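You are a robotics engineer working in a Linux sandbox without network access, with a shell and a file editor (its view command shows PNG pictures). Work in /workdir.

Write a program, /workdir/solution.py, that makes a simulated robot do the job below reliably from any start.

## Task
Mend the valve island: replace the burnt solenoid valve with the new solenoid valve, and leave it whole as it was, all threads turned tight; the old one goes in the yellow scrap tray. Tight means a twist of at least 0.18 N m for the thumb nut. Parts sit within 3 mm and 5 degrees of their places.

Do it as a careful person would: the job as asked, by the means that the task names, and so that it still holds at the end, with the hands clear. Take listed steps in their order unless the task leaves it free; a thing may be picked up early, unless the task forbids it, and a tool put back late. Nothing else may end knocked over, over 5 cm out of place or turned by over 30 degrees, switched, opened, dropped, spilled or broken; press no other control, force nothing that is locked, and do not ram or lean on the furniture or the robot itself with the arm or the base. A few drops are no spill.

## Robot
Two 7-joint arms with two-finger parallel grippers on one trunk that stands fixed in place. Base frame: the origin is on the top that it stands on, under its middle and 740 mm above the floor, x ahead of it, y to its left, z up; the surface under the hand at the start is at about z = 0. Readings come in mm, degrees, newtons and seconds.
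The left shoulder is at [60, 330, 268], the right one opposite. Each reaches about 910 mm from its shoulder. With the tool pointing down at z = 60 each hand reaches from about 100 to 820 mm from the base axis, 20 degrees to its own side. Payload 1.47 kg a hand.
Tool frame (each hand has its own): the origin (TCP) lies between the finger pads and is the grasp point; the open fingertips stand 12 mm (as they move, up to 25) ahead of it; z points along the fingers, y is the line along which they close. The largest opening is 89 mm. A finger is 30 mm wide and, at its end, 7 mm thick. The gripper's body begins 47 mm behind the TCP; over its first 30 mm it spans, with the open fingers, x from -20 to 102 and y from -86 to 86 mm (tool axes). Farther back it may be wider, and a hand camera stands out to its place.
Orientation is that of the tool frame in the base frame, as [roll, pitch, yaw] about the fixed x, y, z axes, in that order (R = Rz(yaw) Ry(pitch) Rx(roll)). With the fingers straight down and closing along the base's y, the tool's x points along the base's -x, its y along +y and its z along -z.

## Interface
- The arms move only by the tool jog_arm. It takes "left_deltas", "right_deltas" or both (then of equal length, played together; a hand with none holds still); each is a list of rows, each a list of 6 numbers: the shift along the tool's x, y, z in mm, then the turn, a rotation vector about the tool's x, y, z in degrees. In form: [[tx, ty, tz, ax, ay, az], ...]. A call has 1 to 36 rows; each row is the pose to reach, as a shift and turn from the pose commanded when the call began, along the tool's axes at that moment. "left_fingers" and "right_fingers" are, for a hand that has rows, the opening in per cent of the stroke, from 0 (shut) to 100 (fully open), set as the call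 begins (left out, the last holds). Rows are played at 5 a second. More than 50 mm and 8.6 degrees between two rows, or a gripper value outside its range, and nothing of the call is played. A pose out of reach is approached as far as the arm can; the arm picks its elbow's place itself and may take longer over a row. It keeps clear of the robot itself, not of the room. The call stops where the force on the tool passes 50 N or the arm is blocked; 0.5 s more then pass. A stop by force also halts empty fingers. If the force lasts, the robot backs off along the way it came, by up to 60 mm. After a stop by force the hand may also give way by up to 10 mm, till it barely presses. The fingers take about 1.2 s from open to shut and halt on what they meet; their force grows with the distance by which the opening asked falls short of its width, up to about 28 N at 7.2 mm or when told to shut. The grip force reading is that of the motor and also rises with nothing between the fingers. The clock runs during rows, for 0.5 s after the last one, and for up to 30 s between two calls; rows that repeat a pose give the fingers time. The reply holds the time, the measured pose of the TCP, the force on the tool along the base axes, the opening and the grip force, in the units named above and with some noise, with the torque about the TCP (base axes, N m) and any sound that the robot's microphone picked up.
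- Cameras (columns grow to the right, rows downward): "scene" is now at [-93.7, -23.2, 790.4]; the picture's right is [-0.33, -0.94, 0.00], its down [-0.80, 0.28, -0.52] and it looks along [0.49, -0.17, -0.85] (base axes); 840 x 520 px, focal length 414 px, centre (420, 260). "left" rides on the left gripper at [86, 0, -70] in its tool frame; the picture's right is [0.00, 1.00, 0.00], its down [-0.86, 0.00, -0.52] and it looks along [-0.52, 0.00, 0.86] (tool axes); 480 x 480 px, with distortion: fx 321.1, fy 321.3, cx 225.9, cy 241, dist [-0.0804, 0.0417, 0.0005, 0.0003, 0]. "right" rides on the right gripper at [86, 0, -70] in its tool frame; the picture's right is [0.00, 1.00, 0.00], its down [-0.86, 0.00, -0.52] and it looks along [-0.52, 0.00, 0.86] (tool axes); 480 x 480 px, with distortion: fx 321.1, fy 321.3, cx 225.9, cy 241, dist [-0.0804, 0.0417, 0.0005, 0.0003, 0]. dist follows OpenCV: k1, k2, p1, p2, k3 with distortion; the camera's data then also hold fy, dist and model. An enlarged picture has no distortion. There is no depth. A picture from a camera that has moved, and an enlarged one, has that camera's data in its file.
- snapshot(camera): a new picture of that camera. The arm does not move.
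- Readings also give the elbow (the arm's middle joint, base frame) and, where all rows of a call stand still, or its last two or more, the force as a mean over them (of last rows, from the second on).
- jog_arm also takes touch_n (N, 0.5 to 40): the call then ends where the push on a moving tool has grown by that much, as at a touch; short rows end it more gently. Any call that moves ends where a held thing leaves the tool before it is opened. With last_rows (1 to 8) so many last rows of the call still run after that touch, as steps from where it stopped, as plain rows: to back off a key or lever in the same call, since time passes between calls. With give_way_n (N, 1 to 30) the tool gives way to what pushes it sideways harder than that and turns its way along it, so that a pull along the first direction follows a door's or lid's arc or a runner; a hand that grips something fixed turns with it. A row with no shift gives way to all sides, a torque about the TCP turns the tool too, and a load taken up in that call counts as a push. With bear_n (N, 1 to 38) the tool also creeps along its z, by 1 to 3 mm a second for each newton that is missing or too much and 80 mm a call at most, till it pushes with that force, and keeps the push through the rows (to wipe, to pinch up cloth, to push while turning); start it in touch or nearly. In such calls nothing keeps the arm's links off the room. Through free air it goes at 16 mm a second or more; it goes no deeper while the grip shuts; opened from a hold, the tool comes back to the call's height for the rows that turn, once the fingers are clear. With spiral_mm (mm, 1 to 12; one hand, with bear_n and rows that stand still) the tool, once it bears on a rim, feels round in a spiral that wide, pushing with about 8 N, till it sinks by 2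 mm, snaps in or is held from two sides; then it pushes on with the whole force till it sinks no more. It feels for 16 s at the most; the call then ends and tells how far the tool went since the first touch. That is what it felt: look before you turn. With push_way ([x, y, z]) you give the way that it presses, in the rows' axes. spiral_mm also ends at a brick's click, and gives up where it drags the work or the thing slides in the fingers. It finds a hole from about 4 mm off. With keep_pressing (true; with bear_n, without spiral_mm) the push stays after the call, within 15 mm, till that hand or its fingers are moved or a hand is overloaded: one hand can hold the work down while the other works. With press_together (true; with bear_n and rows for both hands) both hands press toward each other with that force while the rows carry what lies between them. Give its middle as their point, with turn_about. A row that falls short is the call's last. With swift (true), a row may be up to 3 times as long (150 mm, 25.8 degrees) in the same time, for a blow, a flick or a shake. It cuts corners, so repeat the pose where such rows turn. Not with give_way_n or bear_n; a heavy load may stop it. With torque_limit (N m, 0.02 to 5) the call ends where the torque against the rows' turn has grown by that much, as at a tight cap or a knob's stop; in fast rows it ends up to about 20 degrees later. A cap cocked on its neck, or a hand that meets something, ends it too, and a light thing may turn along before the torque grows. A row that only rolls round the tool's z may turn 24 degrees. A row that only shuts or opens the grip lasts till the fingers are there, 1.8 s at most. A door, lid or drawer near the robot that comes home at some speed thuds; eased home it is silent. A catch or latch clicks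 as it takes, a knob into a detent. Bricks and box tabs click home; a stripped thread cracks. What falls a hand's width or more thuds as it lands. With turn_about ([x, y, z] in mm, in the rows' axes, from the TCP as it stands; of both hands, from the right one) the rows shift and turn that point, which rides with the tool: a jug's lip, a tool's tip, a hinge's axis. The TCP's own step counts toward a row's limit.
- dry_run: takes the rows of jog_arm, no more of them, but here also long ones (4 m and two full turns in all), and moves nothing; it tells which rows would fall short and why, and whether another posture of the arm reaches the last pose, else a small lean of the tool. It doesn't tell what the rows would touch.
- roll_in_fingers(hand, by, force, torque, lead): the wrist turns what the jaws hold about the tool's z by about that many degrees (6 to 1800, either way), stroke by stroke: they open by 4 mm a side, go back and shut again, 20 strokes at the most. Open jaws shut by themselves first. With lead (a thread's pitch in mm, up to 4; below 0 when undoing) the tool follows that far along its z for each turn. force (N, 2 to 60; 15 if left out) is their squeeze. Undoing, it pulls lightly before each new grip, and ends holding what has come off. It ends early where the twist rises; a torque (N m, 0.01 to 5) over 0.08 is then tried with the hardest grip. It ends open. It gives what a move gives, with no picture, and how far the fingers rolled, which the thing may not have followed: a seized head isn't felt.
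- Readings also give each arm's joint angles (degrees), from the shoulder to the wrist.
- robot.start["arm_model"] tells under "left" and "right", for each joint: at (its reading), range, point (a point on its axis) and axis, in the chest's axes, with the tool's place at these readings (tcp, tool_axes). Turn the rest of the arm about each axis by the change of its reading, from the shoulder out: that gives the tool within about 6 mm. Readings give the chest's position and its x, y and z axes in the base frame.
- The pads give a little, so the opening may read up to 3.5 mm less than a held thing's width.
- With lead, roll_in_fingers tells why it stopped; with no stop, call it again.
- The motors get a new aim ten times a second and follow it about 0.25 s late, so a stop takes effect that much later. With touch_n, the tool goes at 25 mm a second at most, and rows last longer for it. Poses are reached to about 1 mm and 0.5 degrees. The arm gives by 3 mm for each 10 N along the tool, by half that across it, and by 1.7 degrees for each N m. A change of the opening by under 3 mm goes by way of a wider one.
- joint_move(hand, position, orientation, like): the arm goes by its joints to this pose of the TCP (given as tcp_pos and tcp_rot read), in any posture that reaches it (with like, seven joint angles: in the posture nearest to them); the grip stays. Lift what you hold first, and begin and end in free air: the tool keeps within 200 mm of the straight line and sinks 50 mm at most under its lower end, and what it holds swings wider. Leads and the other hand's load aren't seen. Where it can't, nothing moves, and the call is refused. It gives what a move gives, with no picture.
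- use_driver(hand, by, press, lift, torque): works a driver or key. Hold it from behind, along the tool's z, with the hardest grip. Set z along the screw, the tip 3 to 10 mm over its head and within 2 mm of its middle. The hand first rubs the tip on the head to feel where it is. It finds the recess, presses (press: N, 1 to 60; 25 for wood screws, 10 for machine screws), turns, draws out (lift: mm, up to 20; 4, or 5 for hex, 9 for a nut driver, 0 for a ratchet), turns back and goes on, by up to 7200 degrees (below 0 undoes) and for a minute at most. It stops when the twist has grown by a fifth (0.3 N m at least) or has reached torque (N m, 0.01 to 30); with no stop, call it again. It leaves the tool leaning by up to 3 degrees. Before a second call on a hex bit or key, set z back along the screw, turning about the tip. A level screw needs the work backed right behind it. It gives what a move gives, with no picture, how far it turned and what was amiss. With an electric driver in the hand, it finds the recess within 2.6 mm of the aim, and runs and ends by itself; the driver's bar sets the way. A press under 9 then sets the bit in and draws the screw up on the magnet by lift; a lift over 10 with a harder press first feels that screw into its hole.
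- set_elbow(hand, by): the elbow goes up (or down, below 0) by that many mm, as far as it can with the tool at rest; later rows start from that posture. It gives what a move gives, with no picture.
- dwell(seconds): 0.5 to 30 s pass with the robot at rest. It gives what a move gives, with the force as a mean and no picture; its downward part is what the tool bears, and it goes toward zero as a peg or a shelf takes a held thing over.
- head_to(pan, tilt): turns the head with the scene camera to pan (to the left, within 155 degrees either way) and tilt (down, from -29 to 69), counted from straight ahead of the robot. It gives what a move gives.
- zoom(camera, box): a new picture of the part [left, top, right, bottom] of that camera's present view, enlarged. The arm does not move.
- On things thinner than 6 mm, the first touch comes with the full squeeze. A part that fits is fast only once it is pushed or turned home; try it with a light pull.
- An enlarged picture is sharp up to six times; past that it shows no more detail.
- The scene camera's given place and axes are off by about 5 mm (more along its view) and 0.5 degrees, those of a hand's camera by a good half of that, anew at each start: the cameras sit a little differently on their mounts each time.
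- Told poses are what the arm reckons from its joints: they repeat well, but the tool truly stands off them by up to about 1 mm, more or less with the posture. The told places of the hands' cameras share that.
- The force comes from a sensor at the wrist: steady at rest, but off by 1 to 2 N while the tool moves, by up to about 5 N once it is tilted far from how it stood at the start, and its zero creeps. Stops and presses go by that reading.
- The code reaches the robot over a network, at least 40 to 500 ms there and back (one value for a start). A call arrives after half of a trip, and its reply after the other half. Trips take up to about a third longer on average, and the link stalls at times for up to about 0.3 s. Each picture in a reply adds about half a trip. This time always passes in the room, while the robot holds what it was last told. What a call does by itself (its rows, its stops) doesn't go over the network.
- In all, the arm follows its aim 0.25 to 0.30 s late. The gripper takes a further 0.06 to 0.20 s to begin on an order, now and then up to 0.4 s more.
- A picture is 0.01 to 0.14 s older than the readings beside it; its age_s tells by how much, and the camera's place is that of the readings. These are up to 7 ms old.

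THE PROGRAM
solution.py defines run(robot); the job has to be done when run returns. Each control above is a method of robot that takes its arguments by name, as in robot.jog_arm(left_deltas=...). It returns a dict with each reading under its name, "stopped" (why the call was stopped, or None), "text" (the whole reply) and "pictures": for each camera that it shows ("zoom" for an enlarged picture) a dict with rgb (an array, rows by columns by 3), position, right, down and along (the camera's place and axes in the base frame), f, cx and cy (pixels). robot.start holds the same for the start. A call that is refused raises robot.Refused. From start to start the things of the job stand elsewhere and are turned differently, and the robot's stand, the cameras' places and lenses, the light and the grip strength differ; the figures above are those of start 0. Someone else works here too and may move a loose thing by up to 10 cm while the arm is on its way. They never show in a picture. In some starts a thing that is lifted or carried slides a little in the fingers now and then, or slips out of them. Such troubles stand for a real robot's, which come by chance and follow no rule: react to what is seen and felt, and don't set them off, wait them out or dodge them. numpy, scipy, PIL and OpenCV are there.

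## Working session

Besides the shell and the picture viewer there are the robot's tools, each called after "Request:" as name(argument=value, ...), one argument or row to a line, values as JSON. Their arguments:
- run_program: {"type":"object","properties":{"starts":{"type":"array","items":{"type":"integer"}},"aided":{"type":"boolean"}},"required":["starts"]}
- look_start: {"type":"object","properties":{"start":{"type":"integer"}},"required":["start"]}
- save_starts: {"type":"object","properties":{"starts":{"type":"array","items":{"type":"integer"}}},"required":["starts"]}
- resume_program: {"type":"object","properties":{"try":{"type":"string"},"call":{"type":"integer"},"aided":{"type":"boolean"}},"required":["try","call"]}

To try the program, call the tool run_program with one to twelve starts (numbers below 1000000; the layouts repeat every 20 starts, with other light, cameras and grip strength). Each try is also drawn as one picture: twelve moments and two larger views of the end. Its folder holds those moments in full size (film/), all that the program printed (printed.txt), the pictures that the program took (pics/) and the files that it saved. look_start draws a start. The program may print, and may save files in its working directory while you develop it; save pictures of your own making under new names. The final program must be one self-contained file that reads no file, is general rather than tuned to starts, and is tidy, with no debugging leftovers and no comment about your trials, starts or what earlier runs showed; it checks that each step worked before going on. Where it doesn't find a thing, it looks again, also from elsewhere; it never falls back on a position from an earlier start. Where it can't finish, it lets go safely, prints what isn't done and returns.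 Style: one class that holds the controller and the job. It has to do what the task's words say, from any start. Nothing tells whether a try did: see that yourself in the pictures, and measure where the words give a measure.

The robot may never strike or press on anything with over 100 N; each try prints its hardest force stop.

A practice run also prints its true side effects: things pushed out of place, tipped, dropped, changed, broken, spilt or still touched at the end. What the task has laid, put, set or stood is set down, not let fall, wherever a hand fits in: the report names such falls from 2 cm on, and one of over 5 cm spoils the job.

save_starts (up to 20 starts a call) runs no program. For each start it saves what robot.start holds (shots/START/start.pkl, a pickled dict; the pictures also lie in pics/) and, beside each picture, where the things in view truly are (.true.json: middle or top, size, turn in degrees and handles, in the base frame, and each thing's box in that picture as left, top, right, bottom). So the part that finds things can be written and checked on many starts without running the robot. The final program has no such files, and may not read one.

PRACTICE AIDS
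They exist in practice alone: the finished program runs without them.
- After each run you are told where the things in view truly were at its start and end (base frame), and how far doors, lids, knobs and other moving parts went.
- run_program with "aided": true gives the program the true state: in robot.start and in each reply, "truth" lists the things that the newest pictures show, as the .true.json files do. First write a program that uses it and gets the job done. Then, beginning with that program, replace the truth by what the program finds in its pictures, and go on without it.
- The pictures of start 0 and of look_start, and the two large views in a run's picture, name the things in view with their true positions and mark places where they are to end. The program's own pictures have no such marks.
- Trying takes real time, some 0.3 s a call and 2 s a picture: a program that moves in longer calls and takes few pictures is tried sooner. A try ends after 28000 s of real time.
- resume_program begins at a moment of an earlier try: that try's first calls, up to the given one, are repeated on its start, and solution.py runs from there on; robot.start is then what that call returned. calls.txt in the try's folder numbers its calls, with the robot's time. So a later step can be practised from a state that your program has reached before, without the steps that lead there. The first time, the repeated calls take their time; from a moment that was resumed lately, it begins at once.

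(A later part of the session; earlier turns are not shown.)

```bash
cd /workdir && cat > tmp/margins.py <<'EOF'
import re,glob,collections,sys
import numpy as np
runs=[d for d in sorted(glob.glob('runs/0*')) if int(d[5:8])>=int(sys.argv[1]) and glob.glob(d+'/log.txt')]
D=collections.defaultdict(list)
for d in runs:
    step=None
    for l in open(d+'/log.txt'):
        m=re.match(r'STEP (\d+)',l)
        if m: step=int(m[1]); continue
        m=re.match(r'#(\d+) t(\d+) (\S+) ([lr]) (\{.*?\})? ?\[(.*?)\] h(\S+) t(\S+) F\[(.*?)\] Tz(\S+) op(\S+) (.*)',l)
        if m:
            who=m[3]; p=np.array(m[6].split(),float); F=np.array(m[9].split(),float); op=float(m[11])
            if who.endswith('close_on/feel'):
                D[(step,who,'z,Fz,stop')].append((p[2],F[2],'STOP' in m[12],d))
            if who.endswith('close_on/fingers') and "'fingers': 0" in (m[5] or ''):
                D[(step,who,'op,Fxy')].append((op,np.hypot(*F[:2]),0,d))
for k in sorted(D,key=str):
    a=np.array([x[:3] for x in D[k]],float)
    print(k,len(a),'min',a.min(0).round(1),'med',np.median(a,0).round(1),'max',a.max(0).round(1),'stops',int(a[:,2].sum()))
EOF
python3 tmp/margins.py 32
```

```text
(1, 'pick/close_on/feel', 'z,Fz,stop') 2 min [26.7 -0.5  0. ] med [67.7 -0.4  0. ] max [108.7  -0.3   0. ] stops 0
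(1, 'pick/close_on/fingers', 'op,Fxy') 2 min [18.1  0.1  0. ] med [19.   0.5  0. ] max [20.   0.9  0. ] stops 0
(1, 'pull_out/grip_seated/close_on/feel', 'z,Fz,stop') 38 min [101.9  -0.2   0. ] med [1.024e+02 1.000e-01 0.000e+00] max [102.8   0.8   0. ] stops 0
(1, 'pull_out/grip_seated/close_on/fingers', 'op,Fxy') 38 min [19.8  0.1  0. ] med [20.   0.7  0. ] max [20.2  1.4  0. ] stops 0
(1, 'rearrange/hand_over/pass_over/close_on/feel', 'z,Fz,stop') 1 min [155.9   0.    0. ] med [155.9   0.    0. ] max [155.9   0.    0. ] stops 0
(1, 'rearrange/hand_over/pass_over/close_on/fingers', 'op,Fxy') 1 min [19.9  2.9  0. ] med [19.9  2.9  0. ] max [19.9  2.9  0. ] stops 0
(10, 'pick/close_on/feel', 'z,Fz,stop') 35 min [27.4 -0.7  0. ] med [28.  0.  0.] max [31.2  0.9  0. ] stops 0
(10, 'pick/close_on/fingers', 'op,Fxy') 35 min [24.   0.1  0. ] med [25.1  0.5  0. ] max [26.   1.7  0. ] stops 0
(11, 'pick/close_on/feel', 'z,Fz,stop') 39 min [26.2 -0.9  0. ] med [38.5  0.1  0. ] max [108.3   1.2   1. ] stops 1
(11, 'pick/close_on/fingers', 'op,Fxy') 38 min [18.  0.  0.] med [20.   0.6  0. ] max [20.3  1.3  0. ] stops 0
(11, 'rearrange/hand_over/pass_over/close_on/feel', 'z,Fz,stop') 7 min [130.7  -0.3   0. ] med [156.3   0.3   0. ] max [157.7   1.5   0. ] stops 0
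(11, 'rearrange/hand_over/pass_over/close_on/fingers', 'op,Fxy') 7 min [18.   0.4  0. ] med [20.   1.2  0. ] max [20.5  4.7  0. ] stops 0
(2, 'pick/close_on/feel', 'z,Fz,stop') 2 min [26.7 -0.3  0. ] med [28.8 -0.   0. ] max [30.8  0.2  0. ] stops 0
(2, 'pick/close_on/fingers', 'op,Fxy') 2 min [24.   0.4  0. ] med [24.2  0.7  0. ] max [24.4  0.9  0. ] stops 0
(2, 'unscrew/grip_seated/close_on/feel', 'z,Fz,stop') 35 min [91.2 -0.2  0. ] med [91.9  0.2  0. ] max [98.3  0.6  0. ] stops 0
(2, 'unscrew/grip_seated/close_on/fingers', 'op,Fxy') 35 min [24.3  0.1  0. ] med [25.6  0.9  0. ] max [26.1  2.3  0. ] stops 0
(3, 'pick/close_on/feel', 'z,Fz,stop') 3 min [26.8 -0.2  0. ] med [26.9 -0.2  0. ] max [30.9 -0.1  0. ] stops 0
(3, 'pick/close_on/fingers', 'op,Fxy') 3 min [24.   0.4  0. ] med [24.5  0.6  0. ] max [25.2  0.8  0. ] stops 0
(3, 'unscrew/grip_seated/close_on/feel', 'z,Fz,stop') 35 min [91.4 -0.7  0. ] med [92.   0.1  0. ] max [98.6  1.1  0. ] stops 0
(3, 'unscrew/grip_seated/close_on/fingers', 'op,Fxy') 35 min [24.3  0.1  0. ] med [25.3  0.8  0. ] max [26.1  3.1  0. ] stops 0
(4, 'pull_out/grip_seated/close_on/feel', 'z,Fz,stop') 37 min [91.  -0.2  0. ] med [91.5  1.   0. ] max [92.   3.2  1. ] stops 4
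(4, 'pull_out/grip_seated/close_on/fingers', 'op,Fxy') 33 min [11.9  0.1  0. ] med [12.   0.6  0. ] max [12.2  1.3  0. ] stops 0
(6, 'pick/close_on/feel', 'z,Fz,stop') 5 min [28.5 -0.5  0. ] med [36.7 -0.1  0. ] max [39.4  0.4  0. ] stops 0
(6, 'pick/close_on/fingers', 'op,Fxy') 5 min [56.   0.3  0. ] med [56.   0.5  0. ] max [56.8  0.8  0. ] stops 0
(6, 'pull_out/grip_seated/close_on/feel', 'z,Fz,stop') 33 min [63.9 -0.4  0. ] med [64.3  0.2  0. ] max [65.2  1.3  0. ] stops 0
(6, 'pull_out/grip_seated/close_on/fingers', 'op,Fxy') 33 min [55.9  0.1  0. ] med [56.   0.4  0. ] max [56.2  2.7  0. ] stops 0
(7, 'pick/close_on/feel', 'z,Fz,stop') 52 min [28.6 -0.4  0. ] med [39.3  0.4  0. ] max [64.1  2.1  1. ] stops 14
(7, 'pick/close_on/fingers', 'op,Fxy') 38 min [0.  0.1 0. ] med [56.   0.5  0. ] max [57.   2.2  0. ] stops 0
(8, 'pick/close_on/feel', 'z,Fz,stop') 39 min [26.9 -0.6  0. ] med [33.1  0.2  0. ] max [36.9  1.   1. ] stops 4
(8, 'pick/close_on/fingers', 'op,Fxy') 35 min [0. 0. 0.] med [12.   0.4  0. ] max [16.  1.  0.] stops 0
(8, 'rearrange/hand_over/pass_over/close_on/feel', 'z,Fz,stop') 1 min [149.5   0.4   0. ] med [149.5   0.4   0. ] max [149.5   0.4   0. ] stops 0
(8, 'rearrange/hand_over/pass_over/close_on/fingers', 'op,Fxy') 1 min [16.   0.7  0. ] med [16.   0.7  0. ] max [16.   0.7  0. ] stops 0
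(9, 'pick/close_on/feel', 'z,Fz,stop') 31 min [27.5 -0.6  0. ] med [28.   0.1  0. ] max [29.6  0.9  0. ] stops 0
(9, 'pick/close_on/fingers', 'op,Fxy') 31 min [24.  0.  0.] med [25.2  0.4  0. ] max [26.1  0.9  0. ] stops 0
(9, 'unscrew/grip_seated/close_on/feel', 'z,Fz,stop') 1 min [98.4  0.   0. ] med [98.4  0.   0. ] max [98.4  0.   0. ] stops 0
(9, 'unscrew/grip_seated/close_on/fingers', 'op,Fxy') 1 min [25.5  0.7  0. ] med [25.5  0.7  0. ] max [25.5  0.7  0. ] stops 0
```

```bash
cd /workdir && sed -n 140,330p runs/041_start300/log.txt | cut -c1-210
```

```text
#112 put_aside/set_down/regard/look right [144, 241, 293, 390]
     pose nut at A 0.80 d[-0.6 -0.2 -0.2 -0.   1.4  0. ] at [188.2   8.   39.2] x[ 1.    0.   -0.03] z[ 0.03 -0.    1.  ] err[-1.4 -0.3 -1.3] truetilt0
     pose nut at A 0.80 d[-1.5 -0.2 -0.8  0.   2.7  0. ] at [187.4   8.1  38.6] x[ 1.    0.   -0.05] z[ 0.05 -0.    1.  ] err[-2.1 -0.3 -1.9] truetilt0
     regard nut at E still
#113 t232 put_aside/set_down/move r  [190.    8.3  67.9] h0.2 t0.3 F[ 0.2 -0.2 -0.4] Tz0.0 op24.4 held[-0.  0. -1.] tilt0 
#114 t234 put_aside/set_down/feel r {'touch_n': 5} [190.3   8.6  41.9] h0.2 t0.3 F[ 0.1 -0.1 -0.5] Tz0.01 op24.4 held[-0.  0. -1.] tilt0 
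#115 t236 put_aside/set_down/feel r {'touch_n': 3} [190.2   9.   27.3] h0.2 t0.3 F[0.1 0.1 0.1] Tz0.01 op24.4 held[ 0. -0. -1.] tilt0 STOP10 force 
#116 t237 put_aside/set_down/release/fingers r {'fingers': 41.78} [190.2   9.   27.2] h0.2 t0.3 F[0.3 0.1 0.2] Tz0.01 op37.2 
#117 t239 put_aside/set_down/release/move r  [190.5   9.   82.6] h0.2 t0.3 F[ 0.1  0.1 -0.2] Tz-0.01 op37.2 
STEP 4 after call 117
#118 t240 pull_out/grip_seated/travel/reach/move r  [190.2   8.9  94.7] h0.2 t0.3 F[-0.1  0.2 -0.2] Tz0.0 op37.2 
#119 t241 pull_out/grip_seated/travel/reach/swing r  [ -0.5  -0.4 146.3] h-0.2 t0.3 F[ 0.1  0.2 -0.3] Tz0.0 op37.2 
#120 t243 pull_out/grip_seated/close_on/move r {'fingers': 21.78} [ -0.3  -0.3 146.2] h-0.2 t0.2 F[0.2 0.2 0. ] Tz0.0 op19.2 
#121 t246 pull_out/grip_seated/close_on/feel r {'touch_n': 6} [ 0.1 -0.1 91.4] h-0.2 t0.4 F[-0.2 -0.8  3.2] Tz0.01 op19.2 
#122 t247 pull_out/grip_seated/close_on/fingers r {'fingers': 0} [ 0.2  0.3 91.4] h-0.2 t0.2 F[-0.1  0.6  2.8] Tz-0.01 op12.0 
#123 pull_out/grip_seated/close_on/note_held/look right [0, 0, 480, 480]
     pose bar 0.58 d[ 0.4 -0.1 -0.1 -0.  -0.5 -0. ] at [ 0.4  0.3 57.9] x[ 1.   -0.    0.01] z[-0.01 -0.    1.  ] err[-0.8 -0.2 -0.1] truetilt0
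#124 t249 pull_out/feel r {'touch_n': 35} [  0.4  -0.1 123.2] h-0.2 t0.3 F[-0.   0.1 -2.3] Tz0.0 op12.0 held[ 1. -1. -0.] tilt0 
#125 t250 pull_out/move r  [ -0.1   0.1 128. ] h-0.2 t0.3 F[ 0.2 -0.1 -2. ] Tz0.0 op12.0 held[ 1. -0. -0.] tilt0 
#126 pull_out/regard/look right [0, 0, 480, 480]
     pose bar 0.64 d[ 0.5 -0.   0.4 -0.   0.1  0. ] at [ 0.5  0.1 94.8] x[ 1. -0.  0.] z[-0.  0.  1.] err[-0.6 -0.4 -0.2] truetilt0
     pose bar 0.65 d[ 2.7 -0.1  1.9 -0.  -0.1  0. ] at [ 2.6 -0.  96.4] x[ 1.   -0.    0.01] z[-0.01  0.    1.  ] err[ 1.5 -0.5  1.4] truetilt0
     regard bar still
#127 t253 put_aside/set_down/reach/swing r  [ 149.1 -161.1   94.4] h-0.2 t0.3 F[-0.4  0.1 -1.7] Tz0.0 op12.0 held[ 1.  1. -0.] tilt0 
#128 t254 put_aside/set_down/reach/move r  [ 149.  -161.1   73.2] h-0.2 t0.3 F[-0.1 -0.  -1.8] Tz0.0 op12.0 held[ 0.  0. -0.] tilt0 
#129 put_aside/set_down/regard/look right [0, 0, 480, 480]
     pose bar 0.63 d[ 0.3 -0.   0.2 -0.   0.1 -0. ] at [ 149.4 -161.1   39.9] x[ 1. -0.  0.] z[-0. -0.  1.] err[ 0.4  0.3 -0.1] truetilt0
     pose bar 0.61 d[ 1.7 -0.   1.2 -0.  -0.1 -0. ] at [ 150.8 -161.1   40.9] x[ 1.   -0.    0.01] z[-0.01 -0.    1.  ] err[1.7 0.3 0.9] truetilt0
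     regard bar still
#130 t255 put_aside/set_down/move r  [ 149.  -161.    73.3] h-0.2 t0.3 F[ 0.  -0.1 -1.8] Tz0.01 op12.0 held[ 0.  0. -0.] tilt0 
#131 t257 put_aside/set_down/feel r {'touch_n': 5} [ 149.3 -161.1   47.2] h-0.2 t0.3 F[ 0.1  0.  -1.9] Tz0.01 op12.0 held[ 1. -0. -0.] tilt0 
#132 t260 put_aside/set_down/feel r {'touch_n': 3} [ 149.3 -161.1   33.5] h-0.2 t0.3 F[ 0.2 -0.1 -1.9] Tz0.01 op12.0 held[1. 1. 0.] tilt0 STOP10 force 
#133 t261 put_aside/set_down/release/fingers r {'fingers': 27.33} [ 149.7 -160.8   33.3] h-0.2 t0.3 F[-0.   0.1 -0.2] Tz0.0 op24.4 
#134 t262 put_aside/set_down/release/move r  [ 149.7 -160.6   88.4] h-0.2 t0.3 F[ 0.   0.  -0.1] Tz0.0 op24.4 
STEP 5 after call 134
#135 t264 find_burnt_valve/reach/swing r  [ -0.2   5.4 150.1] h0.1 t0.1 F[0.1 0.  0. ] Tz0.0 op24.4 
#136 find_burnt_valve/look right [50, 53, 353, 356]
     pose valve row 0.86 d[-0. -0.  0.  0.  0. -0.] at [-0. -0.  0.] x[ 1. -0.  0.] z[0. 0. 1.]
STEP 6 after call 136
#137 t265 pull_out/grip_seated/travel/reach/swing r  [ 31.9  12.2 119.7] h0.1 t0.1 F[0.1 0.1 0.1] Tz0.0 op24.4 
#138 t267 pull_out/grip_seated/close_on/move r {'fingers': 70.67} [ 31.8  11.9 119.3] h0.1 t0.1 F[-0.2  0.2  0.3] Tz0.0 op62.4 
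#139 t270 pull_out/grip_seated/close_on/feel r {'touch_n': 6} [32.  11.9 64.4] h0.1 t0.1 F[ 0.1 -0.1  0. ] Tz0.01 op62.4 
#140 t272 pull_out/grip_seated/close_on/fingers r {'fingers': 0} [32.  12.3 64.5] h0.1 t0.1 F[-0.1 -0.4  1.2] Tz-0.02 op56.0 
#141 pull_out/grip_seated/close_on/note_held/look right [81, 209, 340, 467]
     pose burnt valve 0.65 d[-0.3 -0.4 -0.3 -0.   1.8  0. ] at [31.7 11.8 24.7] x[ 1.    0.   -0.03] z[0.03 0.   1.  ] err[-0.5 -0.6 -0.7] truetilt0
#142 t274 pull_out/feel r {'touch_n': 35} [31.9 12.1 85.5] h0.1 t0.1 F[-0.   0.1 -0.8] Tz0.0 op56.0 held[ 1. -0.  1.] tilt0 heard: pop
#143 t275 pull_out/move r  [ 32.2  11.8 134.6] h0.1 t0.1 F[ 0.1  0.4 -0.9] Tz-0.01 op56.0 held[ 1.  0. -0.] tilt0 
#144 pull_out/regard/look right [81, 209, 340, 467]
     pose burnt valve 0.89 d[ 0.8 -0.5  0.1 -0.  -0.5  0. ] at [32.6 11.3 94.9] x[ 1.    0.   -0.02] z[0.02 0.   1.  ] err[-0.4 -0.5 -0.5] truetilt0
     pose burnt valve 0.89 d[ 0.9 -0.5  0.2 -0.  -0.5  0. ] at [32.7 11.3 94.9] x[ 1.    0.   -0.02] z[0.02 0.   1.  ] err[-0.3 -0.5 -0.5] truetilt0
     regard burnt valve still
#145 t280 scrap/travel/reach/swing r  [301.1  20.5 143.6] h-178.5 t0.2 F[-0.3  0.1 -0.7] Tz0.0 op56.0 held[-0. -1.  1.] tilt0 
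#146 scrap/look right [28, 0, 415, 386]
     flat tray 0.83 d[ 1.1 -1.9  0.   0.   0.  -1.5] at [299.6  22.5   0. ] x[-1. -0.  0.] z[0. 0. 1.] err[-1.3  0.6  0. ] truetilt0
#147 t282 scrap/set_down/reach/swing r  [299.7  22.2  82.8] h-179.8 t0.2 F[ 0.1  0.  -0.7] Tz0.0 op56.0 held[ 0. -0. -0.] tilt0 
#148 scrap/set_down/regard/look right [81, 209, 340, 467]
     pose burnt valve 0.70 d[ 0.5 -0.3 -0.3 -0.  -0.9 -0. ] at [299.5  22.4  42.7] x[-1.   -0.   -0.02] z[-0.02  0.    1.  ] err[-0.4  0.6 -0.7] truetilt0
     pose burnt valve 0.70 d[ 0.6 -0.3 -0.3 -0.  -1.  -0. ] at [299.4  22.4  42.7] x[-1.   -0.   -0.02] z[-0.02  0.    1.  ] err[-0.4  0.6 -0.7] truetilt0
     regard burnt valve still
#149 t283 scrap/set_down/move r  [299.7  22.3  83.3] h-179.8 t0.2 F[ 0.1  0.2 -0.6] Tz0.0 op56.0 held[-0.  0.  0.] tilt0 
#150 t285 scrap/set_down/feel r {'touch_n': 5} [299.7  22.2  57.1] h-179.8 t0.2 F[-0.1 -0.  -0.7] Tz0.0 op56.0 held[ 0. -0.  0.] tilt0 
#151 t287 scrap/set_down/feel r {'touch_n': 3} [300.   22.6  43.6] h-179.8 t0.2 F[0.2 0.2 0.2] Tz0.01 op56.0 held[-0.  0. -0.] tilt0 STOP9 force 
#152 t289 scrap/set_down/release/fingers r {'fingers': 76.22} [300.   22.6  43.5] h-179.8 t0.2 F[-0.1  0.1 -0.2] Tz0.01 op68.0 
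#153 t290 scrap/set_down/release/move r  [299.4  22.3  99.5] h-179.8 t0.2 F[0.1 0.1 0. ] Tz0.01 op68.4 
STEP 7 after call 153
#154 t295 pick/approach/reach/swing r  [-165.7  109.9   94.2] h34.2 t0.2 F[-0.2  0.4  0.1] Tz0.01 op68.0 
     grasp new valve right hold[ 0.   0.  39.5] z[ 0. -0. -1.] y[ 0. -1.  0.] w56 gap22 fit True
#155 pick/verify/muted/look right [109, 143, 325, 359]
     verify new valve right d[ 1.4 -1.3  0.   0.   0.  -0.1] at [-163.4  109.6    0. ] x[0.83 0.56 0.  ] z[0. 0. 1.] err[ 0.4 -0.3 -0.4]
#156 t296 pick/close_on/move r {'fingers': 87.33} [-163.   110.1   94.3] h34.2 t0.2 F[ 0.1  0.1 -0.1] Tz0.0 op77.2 
#157 t300 pick/close_on/feel r {'touch_n': 6} [-163.5  109.3   39.3] h34.3 t0.2 F[-0.   0.1  0.2] Tz0.01 op77.2 
#158 t302 pick/close_on/fingers r {'fingers': 0} [-163.5  109.2   39.7] h34.3 t0.2 F[0.1 0.2 1. ] Tz0.0 op56.0 
#159 pick/close_on/note_held/look right [81, 208, 340, 466]
     pose new valve 0.74 d[ 0.1 -0.6  0.3  0.   0.8  0. ] at [-162.9  109.1    0.3] x[ 0.83  0.56 -0.01] z[0.01 0.01 1.  ] err[ 0.5  0.  -0.1] truetilt1
#160 t303 pick/move r  [-163.5  109.7   64.3] h34.2 t0.2 F[-0.1  0.1 -0.7] Tz0.01 op56.0 held[-0. -0.  0.] tilt1 
#161 t304 plug_in/enter/travel/reach/move r  [-163.5  109.5  115.3] h34.3 t0.2 F[ 0.3  0.  -0.8] Tz0.01 op56.0 held[1. 0. 0.] tilt1 
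#162 t306 plug_in/enter/travel/reach/swing r  [ 31.5  13.  135.2] h-0.1 t0.2 F[-0.1  0.2 -0.9] Tz0.0 op56.0 held[ 0. -0.  4.] tilt0 
#163 plug_in/enter/regard/look right [81, 208, 340, 466]
     pose new valve 0.32 d[ 0.9  0.5 -0.  -0.  -1.1  0. ] at [32.8 13.3 95.8] x[ 1. -0.  0.] z[-0.  0.  1.] err[0.6 0.2 4.4] truetilt0
     pose new valve 0.75 d[-0.5 -0.2 -5.2 -0.  -0.3  0. ] at [31.4 12.6 90.6] x[ 1.   -0.   -0.01] z[0.01 0.   1.  ] err[-0.6 -0.5 -0.8] truetilt0
     regard new valve SLID [-0.74  0.    5.18  0.    0.29 -0.  ]
#164 t308 plug_in/enter/move r  [ 32.8  12.  140.8] h-0.2 t0.4 F[-0.1  0.4 -1.1] Tz0.0 op56.0 held[ 1.  0. -1.] tilt1 
#165 t312 plug_in/enter/feel r {'touch_n': 5} [32.4 11.8 81.7] h-0.1 t0.3 F[ 0.1  0.  -0.7] Tz0.0 op56.0 held[ 2.  0. -1.] tilt1 
#166 t313 plug_in/enter/feel r {'touch_n': 4} [32.  12.1 75.7] h-0.2 t0.4 F[ 0.1  0.6 -1.3] Tz0.0 op56.0 held[ 1. -0. -2.] tilt1 STOP6 force 
#167 t316 plug_in/enter/feel r {'touch_n': 20} [32.  12.5 68.8] h-0.2 t0.4 F[-2.  -6.4 15.3] Tz-0.03 op56.0 held[ 1. -0. -1.] tilt0 heard: snap
#168 t318 plug_in/weigh r  [32.  12.2 68.9] h-0.2 t0.2 F[ 0.3  1.3 -5.5] Tz-0.01 op56.0 held[ 1. -0. -1.] tilt1 
#169 t319 plug_in/weigh r  [32.  12.2 68.9] h-0.2 t0.2 F[-0.6 -1.6  2.5] Tz-0.04 op56.0 held[ 1. -0. -1.] tilt1 
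#170 t321 plug_in/release/fingers r {'fingers': 70.67} [32.  12.2 68.9] h-0.2 t0.2 F[-0.   0.1 -0.1] Tz0.01 op63.2 
#171 t322 plug_in/release/move r  [ 32.7  11.7 122.6] h-0.2 t0.2 F[ 0.1  0.1 -0.5] Tz0.0 op63.2 
STEP 8 after call 171
#172 t324 pick/approach/reach/swing r  [ 149.1 -161.4   88.1] h-0.2 t0.4 F[-0.3  0.3  0. ] Tz0.0 op63.2 
     grasp bar right hold[ 0.  0. 33.] z[ 0. -0. -1.] y[ 0. -1.  0.] w12 gap22 fit True
#173 pick/verify/muted/look right [0, 0, 469, 469]
     verify bar right d[ 0.6 -0.3  0.   0.   0.  -0.2] at [ 149.8 -161.     0. ] x[ 1. -0.  0.] z[0. 0. 1.] err[-0.6  0.4  0. ]
#174 t325 pick/close_on/move r {'fingers': 38.44} [ 150.  -160.7   88. ] h-0.2 t0.1 F[ 0.4 -0.1 -0.2] Tz0.0 op34.4 
#175 t329 pick/close_on/feel r {'touch_n': 6} [ 150.  -161.    32.9] h-0.2 t0.1 F[-0.1  0.1  0.2] Tz0.01 op34.4 
#176 t330 pick/close_on/fingers r {'fingers': 0} [ 150.  -160.9   33.1] h-0.2 t0.1 F[-0.   0.3  0.2] Tz0.01 op12.0 
#177 pick/close_on/note_held/look right [0, 0, 480, 480]
     pose bar 0.59 d[ 0.4 -0.1  0.1  0.  -0.4  0. ] at [ 150.2 -161.     0.1] x[ 1.   -0.    0.01] z[-0.01  0.    1.  ] err[-0.2  0.4  0.1] truetilt0
#178 t331 pick/move r  [ 149.4 -161.1   57.7] h-0.2 t0.1 F[ 0.   0.  -1.9] Tz0.0 op12.0 held[ 1.  1. -0.] tilt0 
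#179 t332 lay_bar/enter/travel/reach/move r  [ 149.7 -160.8   95.4] h-0.2 t0.1 F[ 0.1  0.1 -2.1] Tz0.0 op12.0 held[ 1.  1. -1.] tilt0 
#180 t334 lay_bar/enter/travel/reach/swing r  [ -0.1   0.2 128.6] h-0.1 t0.1 F[ 0.2 -0.2 -1.9] Tz0.0 op12.0 held[-0. -0.  1.] tilt0 
#181 lay_bar/enter/regard/look right [0, 0, 480, 480]
     pose bar 0.63 d[ 0.7 -0.1 -0.7  0.   0.   0. ] at [ 0.8  0.  94.9] x[ 1. -0.  0.] z[-0.  0.  1.] err[ 1.1 -0.4  0.9] truetilt0
     pose bar 0.66 d[ 1.8 -0.1  0.1  0.  -0.1  0. ] at [ 1.9  0.  95.8] x[ 1.   -0.    0.01] z[-0.01  0.    1.  ] err[ 2.2 -0.4  1.8] truetilt0
     regard bar SLID [ 0.71  0.    0.68 -0.   -0.01 -0.  ]
#182 t335 lay_bar/enter/move r  [  0.    0.4 129.6] h-0.2 t0.1 F[ 0.3  0.3 -2.2] Tz0.0 op12.0 held[-1. -0.  1.] tilt0 
#183 t337 lay_bar/enter/feel r {'touch_n': 5} [ -0.4   0.2 114.7] h-0.2 t0.1 F[-0.1  0.1 -1.8] Tz0.01 op12.0 held[-0. -0. -0.] tilt0 
#184 t340 lay_bar/enter/feel r {'touch_n': 4} [-0.3  0.4 97.7] h-0.2 t0.1 F[-0.   0.1 -2.1] Tz0.0 op12.0 held[-0. -0. -0.] tilt0 STOP11 force 
#185 t342 lay_bar/enter/feel r {'touch_n': 6} [-0.3  0.8 92.5] h-0.2 t0.1 F[ 0.2  0.2 -2. ] Tz0.01 op12.0 held[-1.  0.  1.] tilt0 STOP6 force 
#186 t343 lay_bar/release/fingers r {'fingers': 21.78} [-0.2  1.  92.8] h-0.2 t0.1 F[ 0.4 -0.1  0.5] Tz0.0 op19.6 
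#187 t344 lay_bar/release/move r  [ -0.3   0.8 147.3] h-0.2 t0.1 F[-0.1  0.2 -0.3] Tz0.0 op19.6 
STEP 9 after call 187
#188 t348 pick/approach/reach/swing r  [-190.3    1.2   94.8] h-179.9 t0.3 F[-0.1  0.2 -0.1] Tz0.0 op19.6 
#189 t349 pick/approach/reach/move r  [-189.8    1.1   83.3] h-180.0 t0.2 F[0.4 0.2 0.1] Tz0.0 op19.6 
     grasp nut at A right hold[ 0.  0. 28.] z[ 0. -0. -1.] y[ 0. -1.  0.] w25 gap22 fit True
#190 pick/verify/muted/look right [147, 166, 293, 312]
     verify nut at A right d[ 0.7 -0.5  0.   0.   0.   0. ] at [-190.7    1.3    0. ] x[-1. -0.  0.] z[0. 0. 1.] err[-0.8 -0.4 -0.5]
#191 t351 pick/close_on/move r {'fingers': 52.89} [-190.2    1.7   83.1] h-180.0 t0.2 F[0.1 0.3 0. ] Tz0.0 op47.6 
#192 t354 pick/close_on/feel r {'touch_n': 6} [-190.8    1.4   27.7] h-180.0 t0.3 F[ 0.   0.  -0.3] Tz0.01 op47.6 
#193 t356 pick/close_on/fingers r {'fingers': 0} [-190.8    1.4   27.8] h-180.0 t0.3 F[0.2 0.2 0. ] Tz0.01 op26.0 
#194 pick/close_on/note_held/look right [144, 241, 293, 391]
     pose nut at A 0.77 d[-0.4 -0.2 -0.4  0.   1.2  0. ] at [-190.3    1.6   -0.4] x[-1.   -0.   -0.02] z[-0.02 -0.    1.  ] err[-0.6 -0.1 -0.9] truetilt1
#195 t357 pick/move r  [-190.6    1.4   52.9] h-180.0 t0.3 F[ 0.2  0.2 -0.7] Tz0.0 op26.0 held[-1.  0. -0.] tilt1 
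#196 t358 screw_on/enter/travel/reach/move r  [-190.8    1.1  115.5] h-180.0 t0.2 F[-0.1  0.1 -0.7] Tz0.0 op26.0 held[-1.  1.  0.] tilt1 
#197 t360 screw_on/enter/travel/reach/swing r  [-111.3   -0.1  123.4] h-121.8 t0.3 F[ 0.1  0.4 -0.5] Tz0.0 op25.6 held[-1. -0.  0.] tilt1 
#198 screw_on/enter/regard/look right [144, 241, 293, 391]
     pose nut at A 0.80 d[-0.8 -0.2 -0.5 -0.   0.8 -0. ] at [-110.8    1.2   94.7] x[-0.53 -0.85 -0.04] z[-0.02 -0.03  1.  ] err[-0.3  0.6 -0.8] truetilt1
     pose nut at A 0.80 d[-1.5 -0.2 -1.   0.   1.7 -0. ] at [-110.4    1.7   94.2] x[-0.53 -0.85 -0.05] z[-0.03 -0.04  1.  ] err[ 0.   1.  -1.3] truetilt1
     regard nut at A still
#199 t362 screw_on/enter/move r  [-111.7   -0.3  123.5] h-121.3 t0.3 F[-0.1  0.2 -0.3] Tz0.0 op25.6 held[-1.  0.  0.] tilt1 
#200 t363 screw_on/enter/feel r {'touch_n': 5} [-111.8    0.1  108.5] h-121.3 t0.3 F[ 0.4  0.2 -0.5] Tz0.01 op25.6 held[-1.  0.  0.] tilt1 
#201 t364 screw_on/enter/feel r {'touch_n': 4} [-111.8    0.2  105.8] h-121.3 t0.3 F[-0.1 -0.1 -0.4] Tz0.0 op25.6 held[-1.  0. -0.] tilt1 STOP4 force 
#202 t366 screw_on/enter/feel r {'touch_n': 6} [-112.    -0.3   97.7] h-121.3 t0.2 F[ 0.1 -0.1  0. ] Tz0.0 op25.6 held[-1. -1. -1.] tilt0 STOP6 force 
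#203 t368 screw_on/stroke/wind_back r {'fingers': 36.22} [-112.1   -0.1   96.8] h-121.3 t0.2 F[0.3 0.3 0. ] Tz0.01 op32.4 
#204 t372 screw_on/stroke r {'torque_limit': 0.1, 'fingers': 0} [-111.8   -0.1   96.2] h-33.5 t0.1 F[0.1 0.  0.5] Tz0.03 op25.6  yaw [66.0] grip 28.0
#205 t376 screw_on/stroke/wind_back r {'fingers': 36.22} [-111.7    0.    97.4] h-121.4 t0.2 F[-0.2  0.1  0.1] Tz0.0 op32.4 
#206 t380 screw_on/stroke r {'torque_limit': 0.1, 'fingers': 0} [-111.7   -0.1   96.5] h-33.4 t0.1 F[-0.1  0.3  0. ] Tz0.02 op25.6  yaw [154.0] grip 27.8
#207 t384 screw_on/stroke/wind_back r {'fingers': 36.22} [-111.6   -0.2   97.1] h-121.5 t0.2 F[ 0.4  0.2 -0.2] Tz0.01 op32.4 
#208 t387 screw_on/stroke r {'torque_limit': 0.1, 'fingers': 0} [-112.1    0.2   96.3] h-33.7 t0.1 F[ 0.1  0.3 -0.1] Tz0.01 op25.6  yaw [-118.0] grip 28.3
#209 t391 screw_on/stroke/wind_back r {'fingers': 36.22} [-112.     0.    97.2] h-121.4 t0.1 F[ 0.1 -0.1 -0.1] Tz0.01 op31.6 
#210 t395 screw_on/stroke r {'torque_limit': 0.1, 'fingers': 0} [-111.8   -0.1   96.4] h-33.6 t0.1 F[-0.3 -0.1 -0.3] Tz0.01 op26.0  yaw [-30.0] grip 27.8
#211 t399 screw_on/stroke/wind_back r {'fingers': 36.22} [-111.9   -0.1   96.8] h-121.4 t0.0 F[0.3 0.1 0. ] Tz0.0 op32.0 
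#212 t403 screw_on/stroke r {'torque_limit': 0.1, 'fingers': 0} [-111.9   -0.1   96.2] h-33.5 t0.2 F[0.1 0.5 0.2] Tz0.01 op26.0  yaw [58.0] grip 27.5
#213 t407 screw_on/stroke/wind_back r {'fingers': 36.22} [-112.1   -0.3   97.2] h-121.4 t0.1 F[ 0.1 -0.1  0.1] Tz0.01 op32.0 
#214 t411 screw_on/stroke r {'torque_limit': 0.1, 'fingers': 0} [-111.9   -0.1   96.5] h-33.6 t0.2 F[0.7 1.  0.5] Tz-0.02 op26.0  yaw [146.0] grip 28.4
#215 t414 screw_on/stroke/wind_back r {'fingers': 36.22} [-112.1    0.2   96.9] h-121.3 t0.1 F[ 0.2  0.2 -0.2] Tz0.0 op32.0 
#216 t418 screw_on/stroke r {'torque_limit': 0.1, 'fingers': 0} [-111.8    0.    96.5] h-33.4 t0.1 F[-0.6  0.8  0.2] Tz0.02 op26.0  yaw [-126.0] grip 28.1
#217 t422 screw_on/stroke/wind_back r {'fingers': 36.22} [-111.8    0.2   97.2] h-121.3 t0.2 F[0.  0.  0.2] Tz0.0 op32.0 
#218 t427 screw_on/stroke r {'torque_limit': 0.1, 'fingers': 0} [-111.9    0.1   96.6] h-26.4 t0.2 F[0.1 0.3 0.6] Tz-0.07 op26.0 STOP14 torque  yaw [-31.0] grip 28.2
#219 t431 screw_on/stroke/wind_back r {'fingers': 36.22} [-112.2   -0.1   96.9] h-121.3 t0.0 F[0. 0. 0.] Tz0.0 op32.0 
#220 t436 screw_on/stroke r {'torque_limit': 0.25, 'fingers': 0} [-112.1   -0.3   96.9] h-155.3 t0.1 F[0.1 0.1 0.5] Tz-0.22 op24.0 STOP16 torque  yaw [-43.0] grip 27.9
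#221 t438 screw_on/stroke/wind_back r {'fingers': 36.22} [-111.8   -0.3   96.8] h-121.1 t0.0 F[ 0.1  0.1 -0.2] Tz0.0 op32.4 
#222 t444 screw_on/stroke r {'torque_limit': 0.42, 'fingers': 0} [-112.1   -0.3   96.6] h-165.5 t0.1 F[0.4 0.8 0.1] Tz-0.14 op24.0 STOP19 torque  yaw [-52.0] grip 28.0
#223 t446 screw_on/wind_back r {'fingers': 36.22} [-112.1    0.2  124.9] h-165.4 t0.1 F[-0.   0.1  0.1] Tz-0.01 op32.4 
#224 t447 screw_on/wind_back r {'fingers': 36.22} [-112.5   -0.2   97.1] h-121.0 t0.2 F[ 0.2  0.2 -0.1] Tz0.0 op32.4 
#225 t448 screw_on r  [-112.3   -0.3   97.1] h-121.2 t0.2 F[-0.1  0.4  0.2] Tz0.0 op32.4 
#226 t450 screw_on/fingers r {'fingers': 0} [-112.1   -0.5   97. ] h-121.1 t0.2 F[ 0.7  0.8 -0.2] Tz0.05 op24.0 
#227 t452 screw_on r  [-112.1   -0.5   97. ] h-121.0 t0.3 F[0.4 2.  0.1] Tz0.13 op24.0 
#228 t453 screw_on r  [-112.1   -0.4   97. ] h-122.1 t0.3 F[ 0.2 -0.1  0.4] Tz0.26 op24.4 
#229 t455 screw_on r  [-112.1   -0.3   97. ] h-123.7 t0.4 F[1.1 0.4 0. ] Tz0.27 op24.4 
#230 t456 screw_on r  [-112.    -0.4   97. ] h-125.3 t0.2 F[ 0.9 -2.2  2.5] Tz0.17 op24.4 
#231 t458 screw_on r  [-112.1   -0.5   97. ] h-126.7 t0.2 F[ 1.2 -1.2  2.1] Tz0.22 op24.8 
#232 t460 screw_on r  [-112.1   -0.5   97. ] h-128.4 t0.2 F[-0.6  2.1  0. ] Tz0.33 op24.8 
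#233 t461 screw_on r  [-112.1   -0.5   96.9] h-129.6 t0.2 F[-0.4  0.4  0. ] Tz0.29 op24.8 
#234 t463 screw_on r  [-112.1   -0.6   96.9] h-131.4 t0.2 F[ 0.6 -0.4  1.2] Tz0.2 op25.2 
#235 t464 screw_on r  [-112.1   -0.6   96.9] h-132.8 t0.2 F[0.4 0.4 0. ] Tz0.23 op25.2 
#236 t466 screw_on r  [-112.3   -0.6   96.9] h-134.2 t0.2 F[-0.6  1.1 -0.2] Tz0.29 op25.2 
     TWIST nut at A open [-52.0] 0.13/-52 0.26/-52 0.27/-53 0.17/-54 0.22/-54 0.33/-55 0.29/-55 0.20/-56 0.23/-56 0.29/-57
#237 t468 screw_on/wind_back r {'fingers': 36.22} [-112.7    0.   124.9] h-134.7 t0.2 F[-0.1  0.1 -0.1] Tz0.0 op32.4 
STEP 10 after call 237
#238 t472 pick/approach/reach/swing r  [190.4   9.5  94.8] h0.0 t0.1 F[-0.1  0.1 -0.1] Tz0.0 op32.4 
#239 t473 pick/approach/reach/move r  [189.8   9.4  83. ] h0.1 t0.1 F[-0.2  0.2  0. ] Tz0.0 op32.4 
     grasp nut at E right hold[ 0.  0. 28.] z[ 0. -0. -1.] y[ 0. -1.  0.] w25 gap22 fit True
#240 pick/verify/muted/look right [148, 167, 294, 312]
     verify nut at E right d[-0.4 -0.2  0.   0.   0.   0. ] at [189.7   8.9   0. ] x[1. 0. 0.] z[0. 0. 1.] err[-0.9 -0.1 -0.5]
#241 t475 pick/close_on/move r {'fingers': 52.89} [189.8   9.3  83. ] h0.1 t0.1 F[-0.   0.7 -0.1] Tz0.0 op47.2 
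#242 t478 pick/close_on/feel r {'touch_n': 6} [189.7   8.6  28.1] h0.1 t0.1 F[0.3 0.3 0. ] Tz0.0 op47.2 
#243 t480 pick/close_on/fingers r {'fingers': 0} [189.6   8.5  28. ] h0.0 t0.1 F[0.3 0.1 0.3] Tz0.0 op24.0 
#244 pick/close_on/note_held/look right [144, 241, 293, 390]
     pose nut at A 0.80 d[-0.1 -0.3 -0.3 -0.   1.2 -0. ] at [189.6   8.2  -0.3] x[ 1.    0.   -0.02] z[0.02 0.   1.  ] err[-0.1 -0.2 -0.8] truetilt0
#245 t481 pick/move r  [189.7   9.1  53.3] h0.1 t0.1 F[ 0.2  0.2 -0.5] Tz0.0 op24.0 held[ 1.  0. -0.] tilt0 
#246 t482 screw_on/enter/travel/reach/move r  [189.6   8.8 114.8] h0.0 t0.1 F[ 0.4  0.6 -0.7] Tz0.01 op24.0 held[ 1. -0.  0.] tilt0 
#247 t486 screw_on/enter/travel/reach/swing r  [111.5  -0.2 123.8] h173.3 t0.2 F[ 0.1  0.1 -0.3] Tz0.0 op24.0 held[-1.  0.  0.] tilt0 
#248 screw_on/enter/regard/look right [144, 241, 293, 390]
     pose nut at A 0.60 d[-0.9 -0.3 -0.9  0.   0.3 -0. ] at [112.4  -0.1  94.6] x[-0.99  0.12 -0.02] z[-0.02  0.    1.  ] err[ 0.1  0.1 -0.9] truetilt0
     pose nut at A 0.59 d[-1.9 -0.2 -1.6 -0.   1.5 -0. ] at [113.3  -0.2  93.9] x[-0.99  0.12 -0.04] z[-0.04  0.01  1.  ] err[ 0.9  0.  -1.6] truetilt0
     regard nut at E still
#249 t488 screw_on/enter/move r  [111.7  -0.1 123.8] h173.2 t0.2 F[ 0.1  0.2 -0.6] Tz0.0 op24.0 held[-1.  0.  0.] tilt0 
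#250 t489 screw_on/enter/feel r {'touch_n': 5} [111.8  -0.1 109.2] h173.2 t0.1 F[-0.1  0.4 -0.5] Tz0.0 op24.0 held[-0. -0. -0.] tilt0 
#251 t491 screw_on/enter/feel r {'touch_n': 4} [112.    0.3  98.4] h173.1 t0.1 F[-0.1  0.1  0.5] Tz-0.01 op24.0 held[-1.  0. -0.] tilt0 STOP7 force 
```

```bash
cd /workdir && cat > tmp/margins2.py <<'EOF'
import re,glob,collections,sys
import numpy as np
runs=[d for d in sorted(glob.glob('runs/0*')) if int(d[5:8]) in map(int,sys.argv[1:]) and glob.glob(d+'/log.txt')]
D=collections.defaultdict(list)
for d in runs:
    step=None; last=None; n=collections.Counter()
    for l in open(d+'/log.txt'):
        m=re.match(r'STEP (\d+)',l)
        if m: step=int(m[1]); continue
        m=re.match(r'\s+mount .* (True|False)',l)
        m=re.match(r'\s+(pose|flat|ident\d) (.*?) (\d\.\d\d) d',l)
        if m and last: D[('score',step,last.split('/')[-2] if '/' in last else last,m[2])].append((float(m[3]),d)); last=None
        m=re.match(r'#(\d+) (\S+/look\S*) ',l)
        if m: last=m[2]
        m=re.match(r'#(\d+) t(\d+) (\S+) ([lr]) (\{.*?\})? ?\[(.*?)\] h(\S+) t(\S+) F\[(.*?)\] Tz(\S+) op(\S+) (.*)',l)
        if m:
            who=m[3]; p=np.array(m[6].split(),float); F=np.array(m[9].split(),float); op=float(m[11])
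            if 'spiral' in (m[5] or ''): n[step,'spiral']+=1
            if who.endswith('enter/regard') or who.endswith('enter/move'): n[step,'attempts']+=1
            if who.endswith('plug_in/weigh'): n[step,'weigh']+=1
            if who.endswith('release/fingers') and ('plug_in' in who or 'lay_bar' in who): D[('z at release',step)].append((p[2],d))
            if who.endswith('unscrew/stroke') or who.endswith('screw_on/stroke'): n[step,'strokes']+=1
    for k,v in n.items(): D[k[::-1]].append((v,d))
for k in sorted(D,key=str):
    a=np.array([x[0] for x in D[k]],float)
    print(k,len(a),'min',a.min(),D[k][a.argmin()][1][5:],'p10',np.percentile(a,10).round(2),'med',np.median(a).round(2),'max',a.max(),D[k][a.argmax()][1][5:])
EOF
python3 tmp/margins2.py 32 36 38 41 42
```

```text
('attempts', 10) 21 min 1.0 032_start113 p10 1.0 med 1.0 max 1.0 032_start113
('attempts', 11) 17 min 1.0 032_start113 p10 1.0 med 1.0 max 1.0 032_start113
('attempts', 7) 21 min 1.0 032_start113 p10 1.0 med 1.0 max 1.0 032_start113
('attempts', 8) 21 min 1.0 032_start113 p10 1.0 med 1.0 max 2.0 032_start120
('attempts', 9) 21 min 1.0 032_start113 p10 1.0 med 1.0 max 1.0 032_start113
('score', 0, 'inspect_island', 'island') 130 min 0.53 032_start115 p10 0.7 med 0.89 max 0.95 041_start317
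('score', 0, 'recognise', 'island') 26 min 0.77 032_start116 p10 0.78 med 0.92 max 0.94 032_start118
('score', 0, 'recognise', 'new valve') 26 min 0.78 036_start167 p10 0.8 med 0.88 max 0.92 036_start149
('score', 0, 'recognise', 'tray') 28 min 0.08 036_start167 p10 0.53 med 0.86 max 0.86 032_start114
('score', 0, 'survey', 'leaflet') 26 min 0.78 041_start317 p10 0.8 med 0.84 max 0.86 032_start114
('score', 1, 'note_held', 'bridge') 26 min 0.9 036_start152 p10 0.91 med 0.92 max 0.93 032_start113
('score', 1, 'regard', 'bridge') 52 min 0.83 032_start118 p10 0.86 med 0.91 max 0.94 032_start116
('score', 10, 'examine', 'nut at A') 6 min 0.95 036_start149 p10 0.96 med 0.96 max 0.96 036_start152
('score', 10, 'note_held', 'nut at A') 21 min 0.74 036_start152 p10 0.76 med 0.79 max 0.83 038_start300
('score', 10, 'pick', 'nut at A') 9 min 0.89 032_start113 p10 0.89 med 0.89 max 0.89 032_start113
('score', 10, 'recognise', 'nut at A') 6 min 0.82 036_start149 p10 0.82 med 0.85 max 0.86 036_start178
('score', 10, 'regard', 'nut at A') 21 min 0.57 032_start118 p10 0.58 med 0.6 max 0.83 041_start307
('score', 11, 'examine', 'bridge') 2 min 0.75 038_start308 p10 0.77 med 0.84 max 0.93 038_start308
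('score', 11, 'note_held', 'bridge') 20 min 0.79 038_start308 p10 0.91 med 0.94 max 0.95 032_start113
('score', 11, 'pick', 'bridge') 9 min 0.9 032_start121 p10 0.92 med 0.93 max 0.93 032_start113
('score', 11, 'recognise', 'bridge') 2 min 0.67 038_start308 p10 0.7 med 0.81 max 0.95 038_start308
('score', 11, 'regard', 'bridge') 19 min 0.4 038_start308 p10 0.84 med 0.92 max 0.94 032_start113
('score', 2, 'examine', 'nut at A') 1 min 0.87 032_start117 p10 0.87 med 0.87 max 0.87 032_start117
('score', 2, 'note_held', 'nut at A') 46 min 0.7 032_start117 p10 0.73 med 0.78 max 0.84 032_start113
('score', 2, 'recognise', 'nut at A') 1 min 0.78 032_start117 p10 0.78 med 0.78 max 0.78 032_start117
('score', 2, 'regard', 'nut at A') 22 min 0.77 036_start178 p10 0.78 med 0.8 max 0.84 036_start152
('score', 3, 'examine', 'nut at A') 1 min 0.87 032_start115 p10 0.87 med 0.87 max 0.87 032_start115
('score', 3, 'note_held', 'nut at A') 46 min 0.04 032_start115 p10 0.6 med 0.75 max 0.8 032_start115
('score', 3, 'recognise', 'nut at A') 1 min 0.78 032_start115 p10 0.78 med 0.78 max 0.78 032_start115
('score', 3, 'regard', 'nut at A') 22 min 0.76 036_start167 p10 0.78 med 0.8 max 0.85 036_start174
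('score', 4, 'note_held', 'bar') 21 min 0.49 036_start149 p10 0.51 med 0.58 max 0.65 041_start307
('score', 4, 'regard', 'bar') 42 min 0.59 041_start317 p10 0.63 med 0.69 max 0.77 041_start307
('score', 5, 'find_burnt_valve', 'valve row') 21 min 0.83 032_start113 p10 0.86 med 0.86 max 0.91 041_start317
('score', 6, 'note_held', 'burnt valve') 21 min 0.6 036_start174 p10 0.63 med 0.66 max 0.69 032_start115
('score', 6, 'recognise', 'tray') 5 min 0.81 036_start152 p10 0.81 med 0.82 max 0.85 036_start149
('score', 6, 'regard', 'burnt valve') 42 min 0.35 032_start120 p10 0.71 med 0.82 max 0.91 032_start120
('score', 6, 'scrap', 'tray') 26 min 0.08 036_start178 p10 0.16 med 0.82 max 0.83 032_start113
('score', 7, 'examine', 'new valve') 5 min 0.84 036_start163 p10 0.85 med 0.92 max 0.96 036_start149
('score', 7, 'note_held', 'new valve') 23 min 0.64 032_start121 p10 0.7 med 0.74 max 0.82 036_start149
('score', 7, 'pick', 'new valve') 9 min 0.84 032_start116 p10 0.85 med 0.91 max 0.91 032_start114
('score', 7, 'recognise', 'new valve') 5 min 0.49 036_start163 p10 0.5 med 0.52 max 0.91 036_start149
('score', 7, 'regard', 'new valve') 23 min 0.32 041_start300 p10 0.64 med 0.72 max 0.84 036_start149
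('score', 8, 'examine', 'bar') 2 min 0.8 036_start152 p10 0.8 med 0.8 max 0.8 036_start152
('score', 8, 'note_held', 'bar') 21 min 0.59 041_start300 p10 0.62 med 0.67 max 0.74 032_start121
('score', 8, 'pick', 'bar') 9 min 0.83 032_start118 p10 0.84 med 0.9 max 0.9 032_start113
('score', 8, 'recognise', 'bar') 2 min 0.9 036_start152 p10 0.9 med 0.91 max 0.92 036_start163
('score', 8, 'regard', 'bar') 22 min 0.62 041_start317 p10 0.63 med 0.71 max 0.78 041_start307
('score', 9, 'examine', 'nut at A') 4 min 0.94 036_start149 p10 0.95 med 0.96 max 0.96 036_start163
('score', 9, 'note_held', 'nut at A') 21 min 0.75 032_start119 p10 0.77 med 0.79 max 0.82 032_start116
('score', 9, 'pick', 'nut at A') 9 min 0.88 032_start113 p10 0.88 med 0.89 max 0.89 032_start114
('score', 9, 'recognise', 'nut at A') 7 min 0.25 036_start163 p10 0.31 med 0.82 max 0.85 036_start167
('score', 9, 'regard', 'nut at A') 21 min 0.76 032_start113 p10 0.78 med 0.8 max 0.84 032_start115
('spiral', 8) 1 min 1.0 032_start120 p10 1.0 med 1.0 max 1.0 032_start120
('strokes', 10) 21 min 10.0 036_start149 p10 10.0 med 11.0 max 12.0 032_start116
('strokes', 2) 22 min 8.0 032_start113 p10 8.0 med 8.0 max 9.0 032_start117
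('strokes', 3) 22 min 8.0 036_start149 p10 8.0 med 9.0 max 10.0 032_start115
('strokes', 9) 21 min 10.0 032_start116 p10 10.0 med 11.0 max 11.0 032_start113
('weigh', 11) 17 min 2.0 032_start116 p10 2.0 med 3.0 max 3.0 032_start113
('weigh', 7) 21 min 2.0 032_start117 p10 3.0 med 3.0 max 3.0 032_start113
('z at release', 11) 17 min 101.4 032_start116 p10 102.1 med 102.7 max 103.7 032_start114
('z at release', 7) 21 min 62.4 032_start117 p10 64.2 med 64.6 max 68.9 041_start300
('z at release', 8) 21 min 91.0 041_start317 p10 91.5 med 91.8 max 93.9 032_start120
```

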